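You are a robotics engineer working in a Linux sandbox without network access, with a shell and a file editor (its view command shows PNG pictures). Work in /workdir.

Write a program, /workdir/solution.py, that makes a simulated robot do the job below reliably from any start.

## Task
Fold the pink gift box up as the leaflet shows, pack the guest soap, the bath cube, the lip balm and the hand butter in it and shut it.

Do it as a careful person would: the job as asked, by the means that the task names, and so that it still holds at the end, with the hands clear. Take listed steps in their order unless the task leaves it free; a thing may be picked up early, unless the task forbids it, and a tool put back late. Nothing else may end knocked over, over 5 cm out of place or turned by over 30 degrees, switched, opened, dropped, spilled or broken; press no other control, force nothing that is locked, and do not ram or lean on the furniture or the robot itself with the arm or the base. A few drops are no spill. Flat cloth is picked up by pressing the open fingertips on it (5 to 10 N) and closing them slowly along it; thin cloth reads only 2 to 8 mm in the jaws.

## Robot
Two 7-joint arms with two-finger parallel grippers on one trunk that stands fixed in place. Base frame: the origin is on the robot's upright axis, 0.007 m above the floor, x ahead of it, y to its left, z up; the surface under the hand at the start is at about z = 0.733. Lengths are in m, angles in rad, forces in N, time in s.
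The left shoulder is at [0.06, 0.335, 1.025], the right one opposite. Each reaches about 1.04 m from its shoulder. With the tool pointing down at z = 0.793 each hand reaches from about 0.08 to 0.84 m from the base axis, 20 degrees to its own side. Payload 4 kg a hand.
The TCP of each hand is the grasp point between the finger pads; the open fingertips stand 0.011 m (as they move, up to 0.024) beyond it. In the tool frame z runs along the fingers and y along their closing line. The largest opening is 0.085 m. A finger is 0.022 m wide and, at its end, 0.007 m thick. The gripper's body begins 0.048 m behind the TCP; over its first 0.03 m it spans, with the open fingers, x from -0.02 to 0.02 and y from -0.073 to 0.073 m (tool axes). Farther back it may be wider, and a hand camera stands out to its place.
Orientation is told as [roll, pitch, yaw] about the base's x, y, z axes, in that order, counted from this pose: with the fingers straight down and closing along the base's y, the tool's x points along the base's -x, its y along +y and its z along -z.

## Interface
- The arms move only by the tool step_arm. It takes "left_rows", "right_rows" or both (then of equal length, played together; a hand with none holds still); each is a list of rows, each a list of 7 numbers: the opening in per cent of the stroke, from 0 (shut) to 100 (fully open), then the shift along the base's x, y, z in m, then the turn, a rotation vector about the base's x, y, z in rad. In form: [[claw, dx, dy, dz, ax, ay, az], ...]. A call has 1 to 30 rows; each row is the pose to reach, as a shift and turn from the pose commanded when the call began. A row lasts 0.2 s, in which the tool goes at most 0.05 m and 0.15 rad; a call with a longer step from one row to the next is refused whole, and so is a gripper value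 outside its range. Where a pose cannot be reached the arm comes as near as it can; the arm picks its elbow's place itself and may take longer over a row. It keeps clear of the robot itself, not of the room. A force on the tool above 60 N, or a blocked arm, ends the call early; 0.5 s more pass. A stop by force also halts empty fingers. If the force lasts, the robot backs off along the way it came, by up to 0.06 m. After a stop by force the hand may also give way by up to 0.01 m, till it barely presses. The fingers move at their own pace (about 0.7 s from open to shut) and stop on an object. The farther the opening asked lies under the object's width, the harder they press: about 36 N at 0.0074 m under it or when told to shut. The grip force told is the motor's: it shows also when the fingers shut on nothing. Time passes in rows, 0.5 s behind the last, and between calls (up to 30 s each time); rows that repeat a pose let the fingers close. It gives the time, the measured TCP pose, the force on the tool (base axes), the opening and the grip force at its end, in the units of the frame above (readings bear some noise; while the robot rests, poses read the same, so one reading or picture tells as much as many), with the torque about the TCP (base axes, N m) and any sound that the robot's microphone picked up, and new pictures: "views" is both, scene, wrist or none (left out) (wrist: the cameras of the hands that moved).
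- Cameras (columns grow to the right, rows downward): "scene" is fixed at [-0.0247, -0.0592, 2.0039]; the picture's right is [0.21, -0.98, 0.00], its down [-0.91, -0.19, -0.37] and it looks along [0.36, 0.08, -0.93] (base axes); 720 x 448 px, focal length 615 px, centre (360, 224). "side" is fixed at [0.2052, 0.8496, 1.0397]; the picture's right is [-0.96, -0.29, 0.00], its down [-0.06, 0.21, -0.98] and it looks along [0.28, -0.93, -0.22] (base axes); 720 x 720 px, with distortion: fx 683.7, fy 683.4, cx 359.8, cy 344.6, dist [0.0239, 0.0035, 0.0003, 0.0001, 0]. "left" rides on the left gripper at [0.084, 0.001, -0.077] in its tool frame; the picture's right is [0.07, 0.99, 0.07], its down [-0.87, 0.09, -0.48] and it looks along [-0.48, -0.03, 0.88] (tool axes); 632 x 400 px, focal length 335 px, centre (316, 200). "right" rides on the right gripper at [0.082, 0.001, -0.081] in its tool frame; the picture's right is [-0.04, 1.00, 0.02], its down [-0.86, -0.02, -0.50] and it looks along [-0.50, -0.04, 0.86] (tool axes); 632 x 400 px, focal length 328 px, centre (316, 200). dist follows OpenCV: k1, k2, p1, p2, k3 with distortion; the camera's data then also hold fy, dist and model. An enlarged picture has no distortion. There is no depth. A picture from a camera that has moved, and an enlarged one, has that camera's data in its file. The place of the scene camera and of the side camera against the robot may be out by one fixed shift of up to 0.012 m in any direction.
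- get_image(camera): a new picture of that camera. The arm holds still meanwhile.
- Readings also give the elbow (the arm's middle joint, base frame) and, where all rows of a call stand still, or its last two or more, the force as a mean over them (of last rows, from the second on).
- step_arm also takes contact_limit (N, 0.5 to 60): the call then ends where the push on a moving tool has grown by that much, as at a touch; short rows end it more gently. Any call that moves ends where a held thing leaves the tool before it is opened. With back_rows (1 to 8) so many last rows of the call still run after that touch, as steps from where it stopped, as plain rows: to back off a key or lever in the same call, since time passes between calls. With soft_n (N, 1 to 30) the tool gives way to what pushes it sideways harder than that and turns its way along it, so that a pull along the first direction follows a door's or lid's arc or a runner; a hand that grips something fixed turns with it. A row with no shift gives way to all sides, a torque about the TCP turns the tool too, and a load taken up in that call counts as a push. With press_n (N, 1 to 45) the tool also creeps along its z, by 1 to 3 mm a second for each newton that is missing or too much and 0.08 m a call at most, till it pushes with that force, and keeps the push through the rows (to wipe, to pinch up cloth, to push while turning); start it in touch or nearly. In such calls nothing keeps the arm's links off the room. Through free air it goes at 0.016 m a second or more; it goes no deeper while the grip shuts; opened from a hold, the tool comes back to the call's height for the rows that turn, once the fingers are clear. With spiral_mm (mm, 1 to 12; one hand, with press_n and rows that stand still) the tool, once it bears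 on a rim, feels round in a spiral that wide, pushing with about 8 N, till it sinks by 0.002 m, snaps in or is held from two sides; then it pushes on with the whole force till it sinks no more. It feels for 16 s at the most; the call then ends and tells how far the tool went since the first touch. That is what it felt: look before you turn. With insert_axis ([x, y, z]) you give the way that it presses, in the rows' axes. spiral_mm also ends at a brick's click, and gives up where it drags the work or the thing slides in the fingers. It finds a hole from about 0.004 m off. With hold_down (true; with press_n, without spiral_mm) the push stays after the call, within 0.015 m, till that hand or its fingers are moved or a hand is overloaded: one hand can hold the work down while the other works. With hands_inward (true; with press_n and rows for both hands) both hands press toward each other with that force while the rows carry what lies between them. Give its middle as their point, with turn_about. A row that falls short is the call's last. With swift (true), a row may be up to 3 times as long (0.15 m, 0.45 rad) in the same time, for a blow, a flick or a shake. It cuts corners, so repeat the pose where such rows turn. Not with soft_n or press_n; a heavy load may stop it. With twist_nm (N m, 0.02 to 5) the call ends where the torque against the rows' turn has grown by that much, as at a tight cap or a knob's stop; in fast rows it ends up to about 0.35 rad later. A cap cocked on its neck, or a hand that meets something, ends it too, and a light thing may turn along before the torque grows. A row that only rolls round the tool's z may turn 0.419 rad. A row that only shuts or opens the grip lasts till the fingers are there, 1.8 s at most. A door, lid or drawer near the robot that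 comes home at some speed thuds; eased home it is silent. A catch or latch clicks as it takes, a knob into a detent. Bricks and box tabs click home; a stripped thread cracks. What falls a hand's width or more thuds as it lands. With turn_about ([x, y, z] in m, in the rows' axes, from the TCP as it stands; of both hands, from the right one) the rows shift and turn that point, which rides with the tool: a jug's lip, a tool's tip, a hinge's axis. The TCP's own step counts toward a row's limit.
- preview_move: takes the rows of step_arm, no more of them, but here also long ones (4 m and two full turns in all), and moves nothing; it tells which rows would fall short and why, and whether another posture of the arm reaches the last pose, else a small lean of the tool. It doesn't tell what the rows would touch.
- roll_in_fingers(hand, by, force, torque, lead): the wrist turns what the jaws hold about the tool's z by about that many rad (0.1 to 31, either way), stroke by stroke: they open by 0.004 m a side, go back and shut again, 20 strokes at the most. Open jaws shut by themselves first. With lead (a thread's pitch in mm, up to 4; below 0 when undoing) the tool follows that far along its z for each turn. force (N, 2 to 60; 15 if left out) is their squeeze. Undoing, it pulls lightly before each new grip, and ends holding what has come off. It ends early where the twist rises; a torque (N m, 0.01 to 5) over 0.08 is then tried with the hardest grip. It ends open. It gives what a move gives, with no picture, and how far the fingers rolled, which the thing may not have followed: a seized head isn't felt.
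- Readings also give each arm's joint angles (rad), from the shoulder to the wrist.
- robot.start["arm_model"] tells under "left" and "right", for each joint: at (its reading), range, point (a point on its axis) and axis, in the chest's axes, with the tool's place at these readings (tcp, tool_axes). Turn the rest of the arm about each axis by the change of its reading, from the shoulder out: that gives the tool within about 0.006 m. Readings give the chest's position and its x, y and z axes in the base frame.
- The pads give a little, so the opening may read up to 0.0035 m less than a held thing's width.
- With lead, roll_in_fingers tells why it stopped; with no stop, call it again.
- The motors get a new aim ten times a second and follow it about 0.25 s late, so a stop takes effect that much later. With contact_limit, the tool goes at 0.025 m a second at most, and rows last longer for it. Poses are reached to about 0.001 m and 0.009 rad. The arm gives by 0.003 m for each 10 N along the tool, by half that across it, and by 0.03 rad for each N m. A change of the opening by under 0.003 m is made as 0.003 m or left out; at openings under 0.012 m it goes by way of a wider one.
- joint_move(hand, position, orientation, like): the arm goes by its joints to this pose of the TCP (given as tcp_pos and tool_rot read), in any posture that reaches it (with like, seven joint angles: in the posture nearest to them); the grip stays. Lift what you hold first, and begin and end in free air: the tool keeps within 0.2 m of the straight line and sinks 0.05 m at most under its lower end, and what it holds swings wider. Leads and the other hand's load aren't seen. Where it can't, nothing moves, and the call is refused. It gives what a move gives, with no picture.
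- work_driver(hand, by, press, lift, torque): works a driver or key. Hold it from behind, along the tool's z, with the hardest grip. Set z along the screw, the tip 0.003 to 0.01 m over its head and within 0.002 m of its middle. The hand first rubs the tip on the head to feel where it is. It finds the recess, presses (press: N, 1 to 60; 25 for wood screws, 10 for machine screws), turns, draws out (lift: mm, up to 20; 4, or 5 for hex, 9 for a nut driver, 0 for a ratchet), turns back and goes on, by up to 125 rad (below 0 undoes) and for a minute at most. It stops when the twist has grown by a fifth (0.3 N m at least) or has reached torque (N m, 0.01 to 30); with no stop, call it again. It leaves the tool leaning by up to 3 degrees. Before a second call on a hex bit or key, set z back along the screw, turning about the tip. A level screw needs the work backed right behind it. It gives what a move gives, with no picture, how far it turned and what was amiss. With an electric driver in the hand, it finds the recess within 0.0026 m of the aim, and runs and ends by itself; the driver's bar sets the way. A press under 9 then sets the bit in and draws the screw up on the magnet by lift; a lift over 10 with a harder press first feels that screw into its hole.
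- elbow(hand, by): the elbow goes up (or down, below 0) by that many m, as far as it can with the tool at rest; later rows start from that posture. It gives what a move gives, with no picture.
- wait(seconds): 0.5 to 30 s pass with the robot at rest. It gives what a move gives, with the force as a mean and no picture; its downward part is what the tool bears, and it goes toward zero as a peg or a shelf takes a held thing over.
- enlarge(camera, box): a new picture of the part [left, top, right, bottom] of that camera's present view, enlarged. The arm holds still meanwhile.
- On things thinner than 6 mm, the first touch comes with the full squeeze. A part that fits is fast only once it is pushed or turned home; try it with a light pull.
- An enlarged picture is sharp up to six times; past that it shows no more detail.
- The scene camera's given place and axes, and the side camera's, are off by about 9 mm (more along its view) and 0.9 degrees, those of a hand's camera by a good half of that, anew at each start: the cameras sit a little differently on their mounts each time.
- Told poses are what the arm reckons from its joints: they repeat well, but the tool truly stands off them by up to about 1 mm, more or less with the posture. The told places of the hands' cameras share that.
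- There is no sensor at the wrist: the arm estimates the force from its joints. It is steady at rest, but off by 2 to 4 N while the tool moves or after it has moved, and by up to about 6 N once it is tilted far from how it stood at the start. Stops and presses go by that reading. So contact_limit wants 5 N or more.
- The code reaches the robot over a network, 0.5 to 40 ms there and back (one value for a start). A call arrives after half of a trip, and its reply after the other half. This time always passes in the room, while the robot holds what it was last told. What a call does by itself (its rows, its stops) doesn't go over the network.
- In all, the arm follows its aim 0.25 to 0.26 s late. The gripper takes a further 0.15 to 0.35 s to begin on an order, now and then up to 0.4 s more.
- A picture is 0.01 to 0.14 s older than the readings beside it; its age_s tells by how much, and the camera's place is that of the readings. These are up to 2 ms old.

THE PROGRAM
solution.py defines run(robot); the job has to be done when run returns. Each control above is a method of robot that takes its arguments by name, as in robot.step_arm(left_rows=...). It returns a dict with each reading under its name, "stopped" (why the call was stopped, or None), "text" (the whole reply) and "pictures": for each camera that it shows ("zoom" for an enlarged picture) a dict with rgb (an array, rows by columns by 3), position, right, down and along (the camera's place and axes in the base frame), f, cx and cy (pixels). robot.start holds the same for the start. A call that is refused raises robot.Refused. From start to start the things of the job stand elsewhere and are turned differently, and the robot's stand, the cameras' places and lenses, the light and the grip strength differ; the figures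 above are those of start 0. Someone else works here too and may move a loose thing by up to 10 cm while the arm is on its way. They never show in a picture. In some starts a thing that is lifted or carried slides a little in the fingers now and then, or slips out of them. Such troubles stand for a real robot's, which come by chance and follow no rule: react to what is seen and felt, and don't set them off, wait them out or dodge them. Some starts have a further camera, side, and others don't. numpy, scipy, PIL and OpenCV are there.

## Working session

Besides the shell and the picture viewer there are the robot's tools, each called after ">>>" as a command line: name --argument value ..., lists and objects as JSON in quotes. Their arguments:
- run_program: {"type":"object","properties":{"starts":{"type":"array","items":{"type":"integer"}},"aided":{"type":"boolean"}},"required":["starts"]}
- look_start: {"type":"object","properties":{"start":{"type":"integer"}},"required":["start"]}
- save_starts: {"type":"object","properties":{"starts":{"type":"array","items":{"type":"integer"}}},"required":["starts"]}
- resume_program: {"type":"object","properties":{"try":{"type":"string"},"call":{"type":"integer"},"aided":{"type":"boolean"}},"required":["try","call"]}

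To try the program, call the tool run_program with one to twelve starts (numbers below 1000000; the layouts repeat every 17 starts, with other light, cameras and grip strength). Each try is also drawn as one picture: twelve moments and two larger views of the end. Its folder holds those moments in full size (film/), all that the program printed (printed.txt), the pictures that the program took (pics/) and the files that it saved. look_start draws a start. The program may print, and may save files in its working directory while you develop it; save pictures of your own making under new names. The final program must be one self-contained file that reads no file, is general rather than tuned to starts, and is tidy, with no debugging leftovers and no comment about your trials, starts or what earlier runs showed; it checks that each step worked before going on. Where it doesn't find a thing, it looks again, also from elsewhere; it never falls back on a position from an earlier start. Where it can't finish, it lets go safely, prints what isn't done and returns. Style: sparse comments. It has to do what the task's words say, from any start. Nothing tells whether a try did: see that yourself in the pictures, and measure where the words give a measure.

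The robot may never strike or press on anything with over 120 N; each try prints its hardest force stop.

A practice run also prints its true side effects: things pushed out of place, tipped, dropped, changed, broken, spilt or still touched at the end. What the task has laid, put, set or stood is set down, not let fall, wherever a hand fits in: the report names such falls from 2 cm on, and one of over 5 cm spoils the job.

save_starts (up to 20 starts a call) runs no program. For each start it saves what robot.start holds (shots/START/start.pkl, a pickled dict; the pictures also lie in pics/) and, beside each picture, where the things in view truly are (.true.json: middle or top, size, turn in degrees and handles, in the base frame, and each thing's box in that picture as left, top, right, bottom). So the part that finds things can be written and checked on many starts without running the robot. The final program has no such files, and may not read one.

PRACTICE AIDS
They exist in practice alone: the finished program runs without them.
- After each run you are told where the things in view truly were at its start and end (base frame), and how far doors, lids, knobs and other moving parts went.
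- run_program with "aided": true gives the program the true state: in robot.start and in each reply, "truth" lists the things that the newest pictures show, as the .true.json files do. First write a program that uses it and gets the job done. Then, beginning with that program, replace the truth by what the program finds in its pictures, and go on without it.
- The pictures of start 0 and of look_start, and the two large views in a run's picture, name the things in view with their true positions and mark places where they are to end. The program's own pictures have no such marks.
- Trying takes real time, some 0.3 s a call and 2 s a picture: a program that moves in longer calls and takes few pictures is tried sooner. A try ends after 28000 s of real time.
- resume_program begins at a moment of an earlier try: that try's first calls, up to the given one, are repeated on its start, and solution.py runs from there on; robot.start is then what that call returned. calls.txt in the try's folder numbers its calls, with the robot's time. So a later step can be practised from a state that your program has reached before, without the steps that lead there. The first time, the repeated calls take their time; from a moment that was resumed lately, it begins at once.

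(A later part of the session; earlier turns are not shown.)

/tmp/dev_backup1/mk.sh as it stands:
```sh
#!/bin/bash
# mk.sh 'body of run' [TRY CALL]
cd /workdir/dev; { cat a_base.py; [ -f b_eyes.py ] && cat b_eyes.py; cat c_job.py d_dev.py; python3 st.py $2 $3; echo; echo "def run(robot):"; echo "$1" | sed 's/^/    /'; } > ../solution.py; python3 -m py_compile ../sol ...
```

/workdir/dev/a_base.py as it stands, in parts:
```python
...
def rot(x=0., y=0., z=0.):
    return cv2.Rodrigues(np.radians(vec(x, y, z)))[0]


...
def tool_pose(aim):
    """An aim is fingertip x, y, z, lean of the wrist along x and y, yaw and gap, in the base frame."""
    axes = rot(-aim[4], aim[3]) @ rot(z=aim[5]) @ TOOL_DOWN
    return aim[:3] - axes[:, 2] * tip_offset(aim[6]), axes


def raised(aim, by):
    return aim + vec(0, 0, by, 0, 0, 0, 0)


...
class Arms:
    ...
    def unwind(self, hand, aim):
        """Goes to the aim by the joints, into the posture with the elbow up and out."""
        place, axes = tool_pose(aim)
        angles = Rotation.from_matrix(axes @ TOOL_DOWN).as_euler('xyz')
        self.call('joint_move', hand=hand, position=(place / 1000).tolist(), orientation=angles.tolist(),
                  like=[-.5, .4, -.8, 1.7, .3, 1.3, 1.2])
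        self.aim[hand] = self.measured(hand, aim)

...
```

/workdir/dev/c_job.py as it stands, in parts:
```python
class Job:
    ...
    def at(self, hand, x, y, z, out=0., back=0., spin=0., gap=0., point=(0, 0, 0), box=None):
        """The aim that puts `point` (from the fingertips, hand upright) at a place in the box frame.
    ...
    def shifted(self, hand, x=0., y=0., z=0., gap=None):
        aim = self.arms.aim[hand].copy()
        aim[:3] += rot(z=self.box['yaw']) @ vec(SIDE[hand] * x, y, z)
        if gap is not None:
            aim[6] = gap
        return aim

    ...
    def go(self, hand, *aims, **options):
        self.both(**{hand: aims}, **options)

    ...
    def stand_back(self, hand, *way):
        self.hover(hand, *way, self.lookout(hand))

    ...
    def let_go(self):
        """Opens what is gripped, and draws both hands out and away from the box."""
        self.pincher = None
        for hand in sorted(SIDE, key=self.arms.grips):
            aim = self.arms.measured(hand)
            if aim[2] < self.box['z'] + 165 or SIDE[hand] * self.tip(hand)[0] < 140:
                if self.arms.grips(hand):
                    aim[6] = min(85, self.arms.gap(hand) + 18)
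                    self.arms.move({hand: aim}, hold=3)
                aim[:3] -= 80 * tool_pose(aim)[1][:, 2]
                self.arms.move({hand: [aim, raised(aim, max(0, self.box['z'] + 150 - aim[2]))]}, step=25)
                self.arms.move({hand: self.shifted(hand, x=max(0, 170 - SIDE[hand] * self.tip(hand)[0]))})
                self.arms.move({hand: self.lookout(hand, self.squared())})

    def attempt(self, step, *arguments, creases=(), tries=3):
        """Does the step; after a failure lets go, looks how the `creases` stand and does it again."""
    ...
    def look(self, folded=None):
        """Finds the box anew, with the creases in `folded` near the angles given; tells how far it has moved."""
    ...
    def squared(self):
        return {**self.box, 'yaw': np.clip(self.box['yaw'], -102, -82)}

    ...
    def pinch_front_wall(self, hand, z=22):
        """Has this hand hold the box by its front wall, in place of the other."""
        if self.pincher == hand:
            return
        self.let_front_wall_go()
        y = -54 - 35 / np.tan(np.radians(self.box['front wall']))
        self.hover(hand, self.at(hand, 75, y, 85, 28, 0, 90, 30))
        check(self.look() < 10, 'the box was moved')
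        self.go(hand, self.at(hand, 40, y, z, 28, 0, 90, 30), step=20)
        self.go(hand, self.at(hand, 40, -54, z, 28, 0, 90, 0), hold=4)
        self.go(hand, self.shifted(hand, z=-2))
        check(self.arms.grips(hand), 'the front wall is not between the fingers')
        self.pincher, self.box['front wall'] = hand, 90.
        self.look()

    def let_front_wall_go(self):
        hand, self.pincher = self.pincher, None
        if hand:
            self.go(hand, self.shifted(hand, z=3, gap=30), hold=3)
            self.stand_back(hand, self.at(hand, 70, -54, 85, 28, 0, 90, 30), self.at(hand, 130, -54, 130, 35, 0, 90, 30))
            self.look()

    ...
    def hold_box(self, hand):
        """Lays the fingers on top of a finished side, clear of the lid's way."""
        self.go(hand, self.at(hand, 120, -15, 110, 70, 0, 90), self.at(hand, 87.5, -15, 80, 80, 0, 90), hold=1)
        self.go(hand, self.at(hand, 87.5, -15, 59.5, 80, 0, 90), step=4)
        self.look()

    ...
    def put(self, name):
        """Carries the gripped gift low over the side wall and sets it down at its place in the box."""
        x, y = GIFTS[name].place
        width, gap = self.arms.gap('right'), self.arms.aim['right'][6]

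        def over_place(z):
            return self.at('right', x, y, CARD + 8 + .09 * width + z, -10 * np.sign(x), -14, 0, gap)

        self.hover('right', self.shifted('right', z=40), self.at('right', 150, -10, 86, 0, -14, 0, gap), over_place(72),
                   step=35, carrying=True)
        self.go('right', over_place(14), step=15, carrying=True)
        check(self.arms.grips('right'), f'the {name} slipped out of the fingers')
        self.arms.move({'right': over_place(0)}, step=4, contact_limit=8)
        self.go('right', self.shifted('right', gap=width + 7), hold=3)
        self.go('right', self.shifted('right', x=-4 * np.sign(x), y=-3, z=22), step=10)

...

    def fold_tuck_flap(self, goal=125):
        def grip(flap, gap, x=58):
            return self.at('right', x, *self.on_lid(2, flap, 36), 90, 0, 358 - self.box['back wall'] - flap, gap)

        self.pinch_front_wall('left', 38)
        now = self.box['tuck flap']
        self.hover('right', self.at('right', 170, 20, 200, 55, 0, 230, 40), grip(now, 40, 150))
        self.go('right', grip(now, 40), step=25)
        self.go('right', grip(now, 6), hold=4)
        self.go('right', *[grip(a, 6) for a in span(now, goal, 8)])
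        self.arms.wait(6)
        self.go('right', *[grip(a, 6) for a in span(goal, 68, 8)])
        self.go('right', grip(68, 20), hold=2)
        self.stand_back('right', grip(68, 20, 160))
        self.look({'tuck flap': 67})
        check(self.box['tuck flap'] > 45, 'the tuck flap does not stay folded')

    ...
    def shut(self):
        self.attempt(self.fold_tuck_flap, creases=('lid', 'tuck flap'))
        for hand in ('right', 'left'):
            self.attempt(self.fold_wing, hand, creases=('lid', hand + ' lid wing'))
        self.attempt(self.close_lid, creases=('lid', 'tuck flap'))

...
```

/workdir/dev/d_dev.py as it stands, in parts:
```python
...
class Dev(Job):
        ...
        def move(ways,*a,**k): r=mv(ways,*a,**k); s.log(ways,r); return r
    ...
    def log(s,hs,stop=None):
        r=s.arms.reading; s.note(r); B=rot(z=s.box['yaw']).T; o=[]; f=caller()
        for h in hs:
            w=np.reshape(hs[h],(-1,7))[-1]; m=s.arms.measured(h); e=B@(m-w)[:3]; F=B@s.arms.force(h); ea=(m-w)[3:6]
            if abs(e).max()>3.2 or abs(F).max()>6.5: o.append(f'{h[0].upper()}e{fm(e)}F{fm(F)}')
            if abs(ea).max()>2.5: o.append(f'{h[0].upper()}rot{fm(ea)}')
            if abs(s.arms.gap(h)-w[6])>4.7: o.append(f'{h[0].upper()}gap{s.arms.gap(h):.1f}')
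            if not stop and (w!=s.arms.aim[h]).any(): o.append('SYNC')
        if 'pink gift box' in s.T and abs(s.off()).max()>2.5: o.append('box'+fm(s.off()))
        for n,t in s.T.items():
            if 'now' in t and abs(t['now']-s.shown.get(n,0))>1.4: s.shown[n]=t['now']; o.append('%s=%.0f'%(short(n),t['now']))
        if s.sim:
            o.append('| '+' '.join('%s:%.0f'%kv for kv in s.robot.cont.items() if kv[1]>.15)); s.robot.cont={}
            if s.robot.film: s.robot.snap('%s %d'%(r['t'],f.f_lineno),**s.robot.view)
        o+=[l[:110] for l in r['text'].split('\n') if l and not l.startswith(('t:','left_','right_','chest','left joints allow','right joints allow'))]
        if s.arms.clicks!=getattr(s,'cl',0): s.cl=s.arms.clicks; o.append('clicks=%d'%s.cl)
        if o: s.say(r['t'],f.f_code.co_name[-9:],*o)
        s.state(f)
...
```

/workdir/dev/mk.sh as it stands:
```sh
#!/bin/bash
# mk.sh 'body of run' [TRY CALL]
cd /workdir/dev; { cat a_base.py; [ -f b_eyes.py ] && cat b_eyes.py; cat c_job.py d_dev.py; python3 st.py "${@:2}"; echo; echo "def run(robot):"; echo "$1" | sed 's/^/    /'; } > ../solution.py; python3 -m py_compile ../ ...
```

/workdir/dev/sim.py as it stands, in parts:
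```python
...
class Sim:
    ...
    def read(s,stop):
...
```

>>> run_program --starts '[20,6,11]' --aided true

```text
start 20: the program ran to its end; ended at 96 s after 47 calls; force stops 0; side effects: none; picture: runs/042_start20/film.png
truly, at the start (base frame, m): pink gift box middle [0.373, 0.164, 0.744], turned -39.0 degrees; guest soap middle [0.397, -0.187, 0.757], turned -8.0 degrees; pink gift box inside top [0.376, 0.167, 0.746], turned -39.0 degrees; bath cube middle [0.281, -0.23, 0.758], turned -108.0 degrees; lip balm middle [0.302, -0.161, 0.756], turned -102.0 degrees; hand butter middle [0.378, -0.253, 0.758], turned -102.0 degrees; pink gift box right back ear middle [0.511, 0.158, 0.744], turned to 0.0 degrees (shut 90.0, open 0.0); pink gift box right wall top middle [0.492, 0.068, 0.744], turned to 0.0 degrees (shut 90.0, open 0.0); pink gift box right inner wall middle [0.517, 0.048, 0.744], turned to 0.0 degrees (shut 90.0, open 0.0); pink gift box right outer wall middle [0.467, 0.088, 0.744], turned to -0.0 degrees (shut 90.0, open 0.0); leaflet middle [0.749, 0.03, 0.876], turned -98.0 degrees; pink gift box right lid wing middle [0.555, 0.229, 0.744], turned to 0.0 degrees (shut 90.0, open 0.0); pink gift box right front ear middle [0.408, 0.031, 0.744], turned to -0.0 degrees (shut 90.0, open 0.0); pink gift box back wall middle [0.426, 0.229, 0.744], turned to -0.0 degrees (shut 90.0, open 0.0); pink gift box lid middle [0.477, 0.292, 0.744], turned to -0.0 degrees (shut 90.0, open 0.0); pink gift box front wall middle [0.321, 0.1, 0.744], turned to 0.0 degrees (shut 90.0, open 0.0)
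truly, at the end (base frame, m): pink gift box middle [0.373, 0.164, 0.744], turned -39.0 degrees; guest soap middle [0.397, -0.187, 0.757], turned -8.0 degrees; pink gift box inside top [0.376, 0.167, 0.746], turned -39.0 degrees; bath cube middle [0.281, -0.23, 0.758], turned -108.0 degrees; lip balm middle [0.302, -0.161, 0.756], turned -102.0 degrees; hand butter middle [0.378, -0.253, 0.758], turned -102.0 degrees; pink gift box left back ear middle [0.338, 0.297, 0.744], turned to 0.0 degrees (shut 90.0, open 0.0); pink gift box back wall middle [0.426, 0.229, 0.744], turned to -0.0 degrees (shut 90.0, open 0.0); pink gift box left lid wing middle [0.399, 0.356, 0.744], turned to 0.0 degrees (shut 90.0, open 0.0); pink gift box left outer wall middle [0.28, 0.239, 0.744], turned to -0.0 degrees (shut 90.0, open 0.0); pink gift box left wall top middle [0.255, 0.26, 0.744], turned to 0.0 degrees (shut 90.0, open 0.0); pink gift box lid middle [0.477, 0.292, 0.744], turned to -0.0 degrees (shut 90.0, open 0.0); pink gift box left inner wall middle [0.23, 0.28, 0.744], turned to 0.0 degrees (shut 90.0, open 0.0); pink gift box front wall middle [0.321, 0.1, 0.744], turned to 0.0 degrees (shut 90.0, open 0.0); pink gift box left front ear middle [0.236, 0.17, 0.744], turned to -0.0 degrees (shut 90.0, open 0.0); pink gift box tuck flap middle [0.526, 0.352, 0.744], turned to -0.0 degrees (shut 90.0, open 0.0)
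truly, parts that move: pink gift box right back ear turns from 90 (shut) to 0 (open) degrees: 0 at the start, 0 to 0 on the way, 0 at the end; pink gift box right wall top turns from 90 (shut) to 0 (open) degrees: 0 at the start, 0 to 0 on the way, 0 at the end; pink gift box right inner wall turns from 90 (shut) to 0 (open) degrees: 0 at the start, 0 to 0 on the way, 0 at the end; pink gift box right outer wall turns from 90 (shut) to 0 (open) degrees: -0 at the start, -0 to -0 on the way, -0 at the end; pink gift box right lid wing turns from 90 (shut) to 0 (open) degrees: 0 at the start, 0 to 0 on the way, 0 at the end; pink gift box right front ear turns from 90 (shut) to 0 (open) degrees: -0 at the start, -0 to -0 on the way, -0 at the end; pink gift box back wall turns from 90 (shut) to 0 (open) degrees: -0 at the start, -0 to -0 on the way, -0 at the end; pink gift box lid turns from 90 (shut) to 0 (open) degrees: -0 at the start, -0 to -0 on the way, -0 at the end
480 164 None ok ok ok ok ok ok
450 164 None ok ok ok ok ok ok
420 164 None ok ok ok ok ok ok
400 164 None ok ok ok ok ok ok
380 164 None ok ok ok ok ok ok
['[23 -30 -90 43]', '[-5 -20 -90 37]', '[-31 -12 -90 30]', '[-46 -12 -90 30]', '[-30 -12 -90 40]']

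start 6: the program ran to its end; ended at 122 s after 47 calls; force stops 0; side effects: none; picture: runs/042_start6/film.png
truly, at the start (base frame, m): pink gift box middle [0.412, 0.363, 0.749], turned -58.0 degrees; guest soap middle [0.44, -0.006, 0.762], turned 6.0 degrees; pink gift box inside top [0.415, 0.365, 0.751], turned -58.0 degrees; bath cube middle [0.345, -0.067, 0.764], turned -94.0 degrees; lip balm middle [0.347, -0.004, 0.761], turned -88.0 degrees; hand butter middle [0.437, -0.066, 0.763], turned -88.0 degrees; pink gift box back wall middle [0.482, 0.407, 0.749], turned to -0.0 degrees (shut 90.0, open 0.0); pink gift box lid middle [0.551, 0.45, 0.749], turned to -0.0 degrees (shut 90.0, open 0.0); pink gift box right back ear middle [0.54, 0.312, 0.749], turned to 0.0 degrees (shut 90.0, open 0.0); pink gift box right lid wing middle [0.605, 0.365, 0.749], turned to 0.0 degrees (shut 90.0, open 0.0); pink gift box right outer wall middle [0.476, 0.261, 0.749], turned to -0.0 degrees (shut 90.0, open 0.0); pink gift box tuck flap middle [0.617, 0.492, 0.749], turned to -0.0 degrees (shut 90.0, open 0.0); pink gift box left lid wing middle [0.498, 0.536, 0.749], turned to 0.0 degrees (shut 90.0, open 0.0); pink gift box left back ear middle [0.422, 0.5, 0.749], turned to 0.0 degrees (shut 90.0, open 0.0); pink gift box right wall top middle [0.493, 0.234, 0.749], turned to 0.0 degrees (shut 90.0, open 0.0); pink gift box right inner wall middle [0.51, 0.207, 0.749], turned to 0.0 degrees (shut 90.0, open 0.0)
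truly, at the end (base frame, m): pink gift box middle [0.412, 0.363, 0.749], turned -58.0 degrees; guest soap middle [0.44, -0.006, 0.762], turned 6.0 degrees; pink gift box inside top [0.415, 0.365, 0.751], turned -58.0 degrees; bath cube middle [0.345, -0.067, 0.764], turned -94.0 degrees; lip balm middle [0.347, -0.004, 0.761], turned -88.0 degrees; hand butter middle [0.437, -0.066, 0.763], turned -88.0 degrees; pink gift box left outer wall middle [0.348, 0.465, 0.749], turned to -0.0 degrees (shut 90.0, open 0.0); pink gift box left wall top middle [0.331, 0.492, 0.749], turned to 0.0 degrees (shut 90.0, open 0.0); pink gift box left back ear middle [0.422, 0.5, 0.749], turned to 0.0 degrees (shut 90.0, open 0.0); pink gift box left inner wall middle [0.314, 0.519, 0.749], turned to 0.0 degrees (shut 90.0, open 0.0); pink gift box left front ear middle [0.284, 0.414, 0.749], turned to -0.0 degrees (shut 90.0, open 0.0); pink gift box back wall middle [0.482, 0.407, 0.749], turned to -0.0 degrees (shut 90.0, open 0.0); pink gift box left lid wing middle [0.498, 0.536, 0.749], turned to 0.0 degrees (shut 90.0, open 0.0); pink gift box front wall middle [0.342, 0.319, 0.749], turned to 0.0 degrees (shut 90.0, open 0.0); pink gift box lid middle [0.551, 0.45, 0.749], turned to -0.0 degrees (shut 90.0, open 0.0); pink gift box right front ear middle [0.402, 0.225, 0.749], turned to -0.0 degrees (shut 90.0, open 0.0)
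truly, parts that move: pink gift box back wall turns from 90 (shut) to 0 (open) degrees: -0 at the start, -0 to -0 on the way, -0 at the end; pink gift box lid turns from 90 (shut) to 0 (open) degrees: -0 at the start, -0 to -0 on the way, -0 at the end; pink gift box right back ear turns from 90 (shut) to 0 (open) degrees: 0 at the start, 0 to 0 on the way, 0 at the end; pink gift box right lid wing turns from 90 (shut) to 0 (open) degrees: 0 at the start, 0 to 0 on the way, 0 at the end; pink gift box right outer wall turns from 90 (shut) to 0 (open) degrees: -0 at the start, -0 to -0 on the way, -0 at the end; pink gift box tuck flap turns from 90 (shut) to 0 (open) degrees: -0 at the start, -0 to -0 on the way, -0 at the end; pink gift box left lid wing turns from 90 (shut) to 0 (open) degrees: 0 at the start, 0 to 0 on the way, 0 at the end; pink gift box left back ear turns from 90 (shut) to 0 (open) degrees: 0 at the start, 0 to 0 on the way, 0 at the end
480 363 None ('out of reach', '[4 -54 13 -2 -3 -0]') ('out of reach', '[-1 -54 -1 -10 -4 -0]') ('out of reach', '[11 -51 53 30 -14 -0]') ok ok ok
450 363 None ('out of reach', '[2 -29 7 -1 -2 -0]') ('out of reach', '[-1 -41 -1 -8 -3 -0]') ('out of reach', '[11 -35 50 31 -13 -0]') ok ok ok
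420 363 None ('out of reach', '[-1 -5 0 -0 -1 0]') ('out of reach', '[-1 -28 0 -5 -2 -0]') ok ok ('out of reach', '[3 -0 9 7 0 -0]') ok
400 363 None ok ('out of reach', '[-1 -18 -0 -3 -2 0]') ok ok ('out of reach', '[5 -0 14 10 0 -0]') ok
380 363 None ok ('out of reach', '[-0 -10 1 -2 -1 -0]') ok ok ('out of reach', '[5 -0 16 12 -0 0]') ok
['[23 -30 -90 43]', '[-5 -20 -90 37]', '[-31 -12 -90 30]', '[-46 -12 -90 30]', '[-30 -12 -90 40]']

start 11: the program ran to its end; ended at 109 s after 47 calls; force stops 0; side effects: none; picture: runs/042_start11/film.png
truly, at the start (base frame, m): pink gift box middle [0.363, 0.053, 0.746], turned -114.0 degrees; guest soap middle [0.418, -0.242, 0.758], turned 14.0 degrees; pink gift box inside top [0.367, 0.052, 0.748], turned -114.0 degrees; bath cube middle [0.334, -0.319, 0.76], turned -86.0 degrees; lip balm middle [0.327, -0.251, 0.757], turned -80.0 degrees; hand butter middle [0.424, -0.306, 0.758], turned -80.0 degrees; pink gift box back wall middle [0.439, 0.019, 0.746], turned to -0.0 degrees (shut 90.0, open 0.0); pink gift box right back ear middle [0.392, -0.082, 0.746], turned to 0.0 degrees (shut 90.0, open 0.0); pink gift box right outer wall middle [0.314, -0.056, 0.746], turned to -0.0 degrees (shut 90.0, open 0.0); pink gift box right wall top middle [0.301, -0.086, 0.746], turned to 0.0 degrees (shut 90.0, open 0.0); pink gift box front wall middle [0.288, 0.087, 0.746], turned to 0.0 degrees (shut 90.0, open 0.0); pink gift box right front ear middle [0.243, -0.015, 0.746], turned to -0.0 degrees (shut 90.0, open 0.0); pink gift box lid middle [0.513, -0.014, 0.746], turned to -0.0 degrees (shut 90.0, open 0.0); pink gift box right lid wing middle [0.473, -0.106, 0.746], turned to 0.0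 degrees (shut 90.0, open 0.0); pink gift box right inner wall middle [0.288, -0.115, 0.746], turned to 0.0 degrees (shut 90.0, open 0.0); gift tray middle [0.375, -0.277, 0.75], turned -80.0 degrees
truly, at the end (base frame, m): pink gift box middle [0.363, 0.053, 0.746], turned -114.0 degrees; guest soap middle [0.418, -0.242, 0.758], turned 14.0 degrees; pink gift box inside top [0.367, 0.052, 0.748], turned -114.0 degrees; bath cube middle [0.334, -0.319, 0.76], turned -86.0 degrees; lip balm middle [0.327, -0.251, 0.757], turned -80.0 degrees; hand butter middle [0.424, -0.306, 0.758], turned -80.0 degrees; pink gift box left front ear middle [0.335, 0.188, 0.746], turned to -0.0 degrees (shut 90.0, open 0.0); pink gift box left outer wall middle [0.413, 0.163, 0.746], turned to -0.0 degrees (shut 90.0, open 0.0); pink gift box left wall top middle [0.426, 0.192, 0.746], turned to 0.0 degrees (shut 90.0, open 0.0); pink gift box left inner wall middle [0.439, 0.221, 0.746], turned to 0.0 degrees (shut 90.0, open 0.0); pink gift box front wall middle [0.288, 0.087, 0.746], turned to 0.0 degrees (shut 90.0, open 0.0); pink gift box left back ear middle [0.483, 0.121, 0.746], turned to 0.0 degrees (shut 90.0, open 0.0); pink gift box back wall middle [0.439, 0.019, 0.746], turned to -0.0 degrees (shut 90.0, open 0.0); pink gift box right front ear middle [0.243, -0.015, 0.746], turned to -0.0 degrees (shut 90.0, open 0.0); pink gift box right outer wall middle [0.314, -0.056, 0.746], turned to -0.0 degrees (shut 90.0, open 0.0); pink gift box left lid wing middle [0.555, 0.077, 0.746], turned to 0.0 degrees (shut 90.0, open 0.0)
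truly, parts that move: pink gift box back wall turns from 90 (shut) to 0 (open) degrees: -0 at the start, -0 to -0 on the way, -0 at the end; pink gift box right back ear turns from 90 (shut) to 0 (open) degrees: 0 at the start, 0 to 0 on the way, 0 at the end; pink gift box right outer wall turns from 90 (shut) to 0 (open) degrees: -0 at the start, -0 to -0 on the way, -0 at the end; pink gift box right wall top turns from 90 (shut) to 0 (open) degrees: 0 at the start, 0 to 0 on the way, 0 at the end; pink gift box front wall turns from 90 (shut) to 0 (open) degrees: 0 at the start, 0 to 0 on the way, 0 at the end; pink gift box right front ear turns from 90 (shut) to 0 (open) degrees: -0 at the start, -0 to -0 on the way, -0 at the end; pink gift box lid turns from 90 (shut) to 0 (open) degrees: -0 at the start, -0 to -0 on the way, -0 at the end; pink gift box right lid wing turns from 90 (shut) to 0 (open) degrees: 0 at the start, 0 to 0 on the way, 0 at the end
480 53 None ok ok ok ok ok ok
450 53 None ok ok ok ok ok ok
420 53 None ok ok ok ok ok ok
400 53 None ok ok ok ok ok ok
380 53 None ok ok ok ok ok ok
['[23 -30 -90 43]', '[-5 -20 -90 37]', '[-31 -12 -90 30]', '[-46 -12 -90 30]', '[-30 -12 -90 40]']
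```

```bash
cd /workdir/runs && python3 - <<'E'
import json,numpy as np
for r,lo,hi,st in (('041_start20',433,678,6),('042_start20',80,96,1)):
    S=[json.loads(l) for l in open(r+'/states.txt')]
    S=[d for d in S if lo<d['t']<hi]
    for d in S[:-4:st]+S[-4:]: print(d['t'],d['fn'][-10:],np.round(d['aim']['right']).astype(int).tolist(),np.round(d['q']['right'],1).tolist(),np.round(d['el']['right'],2).tolist())
E
grep "676.8 ck" 041_start20/log.txt; grep -o "row 17.*" 041_start20/printed.txt | head -1
```

```text
434.9 overlook [367, -188, 852, 0, -29, -90, 85] [-0.8, 0.7, -1.0, 2.2, 0.1, 0.4, 1.3] [0.24, -0.52, 1.36]
443.0 pick [396, -186, 755, 2, 14, -98, 49] [0.3, 0.7, -0.4, 2.0, 0.6, 0.8, 0.3] [0.32, -0.25, 1.34]
453.8 packed [383, 191, 852, -14, 1, -3, 60] [0.8, 0.9, -0.8, 1.2, 0.9, 1.2, 1.4] [0.31, -0.1, 1.28]
463.4 find_gift [367, -188, 852, 0, -29, -90, 85] [-0.9, 0.8, -1.2, 2.3, 0.5, 0.5, 0.9] [0.24, -0.56, 1.32]
471.9 pick [281, -230, 777, 4, 13, -107, 50] [0.1, 0.6, -0.7, 2.3, 0.8, 0.7, -0.2] [0.3, -0.31, 1.37]
483.5 put [361, 157, 771, -14, 11, -3, 40] [0.8, 1.1, -0.9, 1.2, 1.1, 1.4, 1.3] [0.34, -0.07, 1.21]
491.9 packed [366, 22, 917, -2, -42, -93, 60] [-0.4, 0.8, -1.3, 2.2, 0.7, 0.3, 0.3] [0.32, -0.46, 1.33]
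501.1 pick [302, -160, 800, -1, 14, -87, 54] [0.1, 0.7, -1.0, 2.1, 0.9, 1.0, -0.1] [0.34, -0.3, 1.34]
512.9 put [365, 229, 756, -14, -9, -3, 34] [0.7, 1.2, -1.1, 1.4, 1.4, 1.1, 1.1] [0.37, -0.1, 1.19]
522.9 packed [365, 22, 917, -2, -42, -93, 60] [-0.5, 0.9, -1.4, 2.2, 1.1, 0.4, -0.0] [0.35, -0.48, 1.29]
529.4 find_gift [378, -280, 852, 0, -29, -90, 85] [-1.2, 1.2, -1.6, 2.2, 0.9, 1.0, 0.7] [0.21, -0.69, 1.18]
541.0 put [408, 227, 828, -14, -9, -3, 32] [0.6, 1.2, -1.3, 1.3, 1.4, 1.3, 1.3] [0.39, -0.13, 1.19]
548.1 packed [383, 191, 852, -14, 1, -3, 60] [0.6, 1.1, -1.3, 1.2, 1.3, 1.5, 1.3] [0.37, -0.11, 1.2]
557.0 front_wall [365, 22, 917, -2, -42, -93, 60] [-0.4, 1.1, -1.7, 2.2, 1.3, 0.7, -0.3] [0.39, -0.5, 1.21]
568.8 _tuck_flap [428, 40, 942, -4, -90, -270, 40] [-0.7, 1.8, -1.4, 2.1, 0.6, 0.1, -1.8] [0.36, -0.6, 0.93]
589.7 _tuck_flap [401, 133, 919, -4, -90, -204, 20] [-0.2, 1.4, -0.9, 2.1, 1.2, -0.8, -1.6] [0.46, -0.43, 1.12]
602.0 fold_wing [437, 134, 842, -3, -60, -93, 56] [-0.3, 1.4, -1.3, 2.0, 2.0, 0.3, -0.5] [0.46, -0.46, 1.09]
616.6 fold_wing [366, 23, 917, -2, -42, -93, 60] [-0.1, 0.4, -0.6, 2.2, 2.1, -0.4, -1.1] [0.23, -0.35, 1.41]
622.2 nt_wall_go [366, 23, 917, -2, -42, -93, 60] [-0.1, 0.4, -0.6, 2.2, 2.1, -0.4, -1.1] [0.23, -0.35, 1.41]
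629.1 front_wall [328, 154, 778, -1, -28, -93, 0] [0.7, 0.7, -0.2, 1.9, 2.2, -0.2, -1.6] [0.27, -0.15, 1.35]
643.1 fold_wing [328, 154, 778, -1, -28, -93, 0] [0.7, 0.7, -0.3, 2.0, 2.2, -0.2, -1.6] [0.27, -0.15, 1.35]
651.3 nt_wall_go [328, 154, 781, -1, -28, -93, 30] [0.7, 0.7, -0.2, 1.9, 2.2, -0.2, -1.6] [0.27, -0.15, 1.35]
659.1 hold_box [366, 22, 917, -2, -42, -93, 60] [-0.1, 0.4, -0.7, 2.2, 2.1, -0.4, -1.2] [0.23, -0.35, 1.41]
669.8 lower_lid [372, 22, 917, -1, -42, -91, 60] [-0.2, 0.5, -0.7, 2.1, 2.2, -0.4, -1.2] [0.25, -0.37, 1.4]
669.8 lower_lid [372, 22, 917, -1, -42, -91, 60] [-0.2, 0.5, -0.7, 2.1, 2.2, -0.4, -1.2] [0.25, -0.37, 1.4]
672.9 uck_lid_in [374, 209, 918, 32, -31, -91, 46] [0.6, 0.9, -0.2, 1.1, 2.5, -1.3, -2.1] [0.34, -0.16, 1.28]
676.8 uck_lid_in [357, 210, 848, -26, -14, -91, 30] [1.7, 0.7, 0.7, 1.7, 2.9, -0.5, -2.6] [0.04, -0.04, 1.33]
80.8 run [347, 182, 802, -4, -12, -90, 49] [0.6, 0.9, -0.8, 1.5, 0.8, 0.8, -0.1] [0.33, -0.15, 1.29]
81.7 run [347, 182, 882, -4, -12, -90, 49] [0.6, 0.8, -0.9, 1.5, 0.7, 1.0, 0.0] [0.31, -0.18, 1.32]
83.2 run [370, -6, 922, 0, -42, -90, 60] [-0.6, 0.8, -1.4, 2.1, 0.6, 0.4, 0.5] [0.32, -0.5, 1.31]
84.9 run [370, -6, 922, 0, -42, -90, 60] [-0.5, 0.8, -1.4, 2.1, 0.6, 0.4, 0.5] [0.32, -0.5, 1.31]
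86.8 run [470, 154, 897, 8, -28, -90, 0] [0.1, 1.1, -1.2, 1.3, 0.6, 1.0, 0.5] [0.42, -0.3, 1.24]
89.5 run [372, 181, 924, 34, -30, -90, 46] [0.2, 1.2, -1.3, 1.1, 0.4, 1.3, 0.5] [0.45, -0.27, 1.17]
91.2 run [358, 182, 867, -5, -20, -90, 37] [0.4, 0.8, -0.9, 1.6, 0.8, 0.7, -0.1] [0.33, -0.21, 1.32]
92.6 run [353, 182, 848, -31, -12, -90, 30] [1.0, 0.7, -0.5, 1.7, 1.2, 0.8, -0.7] [0.21, -0.11, 1.35]
93.7 run [346, 182, 826, -46, -12, -90, 30] [1.3, 0.8, -0.2, 1.8, 1.5, 0.9, -1.1] [0.14, -0.04, 1.32]
95.4 run [327, 182, 802, -4, -12, -90, 49] [0.6, 0.9, -0.8, 1.6, 0.8, 0.8, -0.1] [0.33, -0.15, 1.3]
676.8 ck_lid_in Re[0 0 7]F[-0 -4 3] Rrot[6 -2 0] l=53 tf=105 right hand out of reach, approached as far as the arm can: row 17 (row 17: the arm would meet the robot's body
```

```bash
cd /workdir/dev && cat > gt.py <<'E'
import json,sys,numpy as np
exec(open('a_base.py').read())
r,name,lo,hi=sys.argv[1],sys.argv[2],float(sys.argv[3]),float(sys.argv[4])
for l in open(f'../runs/{r}/states.txt'):
    d=json.loads(l)
    if lo<d['t']<hi:
        b=d['box']; f=lambda p:((np.array(p)-(b['x'],b['y'],b['z']))@rot(z=b['yaw'])).round().tolist(); t=d['T'][name]
        print(d['t'],d['fn'],f(d['aim']['right'][:3]),round(d['aim']['right'][6]),'|',f(np.array(t['centre'])*1000),t.get('tilt'),round(t['yaw']-b['yaw']))
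E
python3 gt.py 041_start20 'bath cube' 470 487; python3 gt.py 041_start20 'lip balm' 502 517
```

```text
471.0 pick [425.0, -82.0, 58.0] 50 | [425.0, -83.0, 16.0] 0 -15
471.9 pick [425.0, -82.0, 34.0] 50 | [425.0, -83.0, 16.0] 0 -15
473.4 pick [425.0, -82.0, 12.0] 50 | [425.0, -83.0, 16.0] 0 -15
474.9 pick [425.0, -82.0, 12.0] 30 | [426.0, -83.0, 16.0] 0 -14
479.4 put [36.0, -21.0, 86.0] 30 | [37.0, -19.0, 78.0] 16 91
480.7 put [36.0, -21.0, 28.0] 30 | [36.0, -18.0, 21.0] 16 91
481.8 put [35.0, -21.0, 29.0] 30 | [36.0, -19.0, 21.0] 16 91
483.5 put [35.0, -21.0, 29.0] 40 | [38.0, -17.0, 15.0] 0 89
484.6 put [31.0, -24.0, 51.0] 40 | [38.0, -17.0, 15.0] 0 89
485.5 packed [0.0, 0.0, 110.0] 60 | [38.0, -17.0, 15.0] 0 89
486.5 packed [0.0, 0.0, 110.0] 60 | [38.0, -17.0, 15.0] 0 89
503.5 pick [355.0, -64.0, 12.0] 54 | [356.0, -64.0, 14.0] 0 -9
505.0 pick [355.0, -64.0, 12.0] 34 | [356.0, -64.0, 14.0] 0 -9
509.5 put [-37.0, -20.0, 86.0] 34 | [-36.0, -20.0, 87.0] 10 76
511.6 put [-37.0, -20.0, 28.0] 34 | [-37.0, -19.0, 30.0] 10 76
512.9 put [-37.0, -20.0, 14.0] 34 | [-36.0, -20.0, 16.0] 10 77
514.2 put [-37.0, -20.0, 14.0] 45 | [-34.0, -19.0, 13.0] 0 77
515.4 put [-33.0, -23.0, 36.0] 45 | [-34.0, -19.0, 13.0] 0 77
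516.8 packed [0.0, 0.0, 110.0] 60 | [-34.0, -19.0, 13.0] 0 77
```

```bash
cd /workdir/dev && python3 - <<'E'
s=open('c_job.py').read()
def rep(a,b):
    global s
    assert s.count(a)==1,(s.count(a),a); s=s.replace(a,b)
rep("self.at('right', 150, -10, 86, 0, -14, 0, gap), over_place(72),","self.at('right', 150, -10, 96, 0, -14, 0, gap), over_place(80),")
rep("self.go('right', over_place(14), step=15, carrying=True)","self.go('right', over_place(26), step=15, carrying=True)")
rep("""                aim[:3] -= 80 * tool_pose(aim)[1][:, 2]
                self.arms.move({hand: [aim, raised(aim, max(0, self.box['z'] + 150 - aim[2]))]}, step=25)
""","""                out = raised(aim, 4) - np.r_[80 * tool_pose(aim)[1][:, 2], 0, 0, 0, 0]
                way = [raised(aim, 4), out, raised(out, max(0, self.box['z'] + 150 - out[2]))]
                self.arms.move({hand: way}, step=25)
""")
rep("""    def fold_tuck_flap(self""","""    def slide_box(self):
        \"\"\"Slides the packed box to where the right arm has room to tuck the lid in.\"\"\"
        self.pinch_front_wall('left', 38)
        goal = {**self.box, 'x': 445., 'y': np.clip(110, self.box['y'] - 120, self.box['y']), 'yaw': -90.}
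        self.go('left', self.shifted('left', z=2), *[self.at('left', 40, -54, z, 28, 0, 90, box=goal) for z in (38, 36)],
                step=12)
        self.box = goal
        self.look()

    def limber_right_arm(self):
        \"\"\"Brings the arm back into its best posture, well away from the box.\"\"\"
        away = self.at('right', 330, -10, 270, 45, 0, 90, 60, box=self.squared())
        self.arms.move({'right': away})
        with suppress(Failed):
            self.arms.unwind('right', away)
        self.stand_back('right')

    def fold_tuck_flap(self""")
rep("""        self.let_front_wall_go()
        self.hold_box('left')
""","""        self.let_front_wall_go()
        self.limber_right_arm()
        self.hold_box('left')
""")
rep("""        self.attempt(self.fold_tuck_flap,""","""        self.attempt(self.slide_box)
        self.attempt(self.fold_tuck_flap,""")
open('c_job.py','w').write(s)
s=open('d_dev.py').read()
s=s.replace("o+=[l[:110] for","o+=[l[:190] for")
open('d_dev.py','w').write(s)
E
./mk.sh 'Dev(robot).run()'
```

```text
(no output)
```

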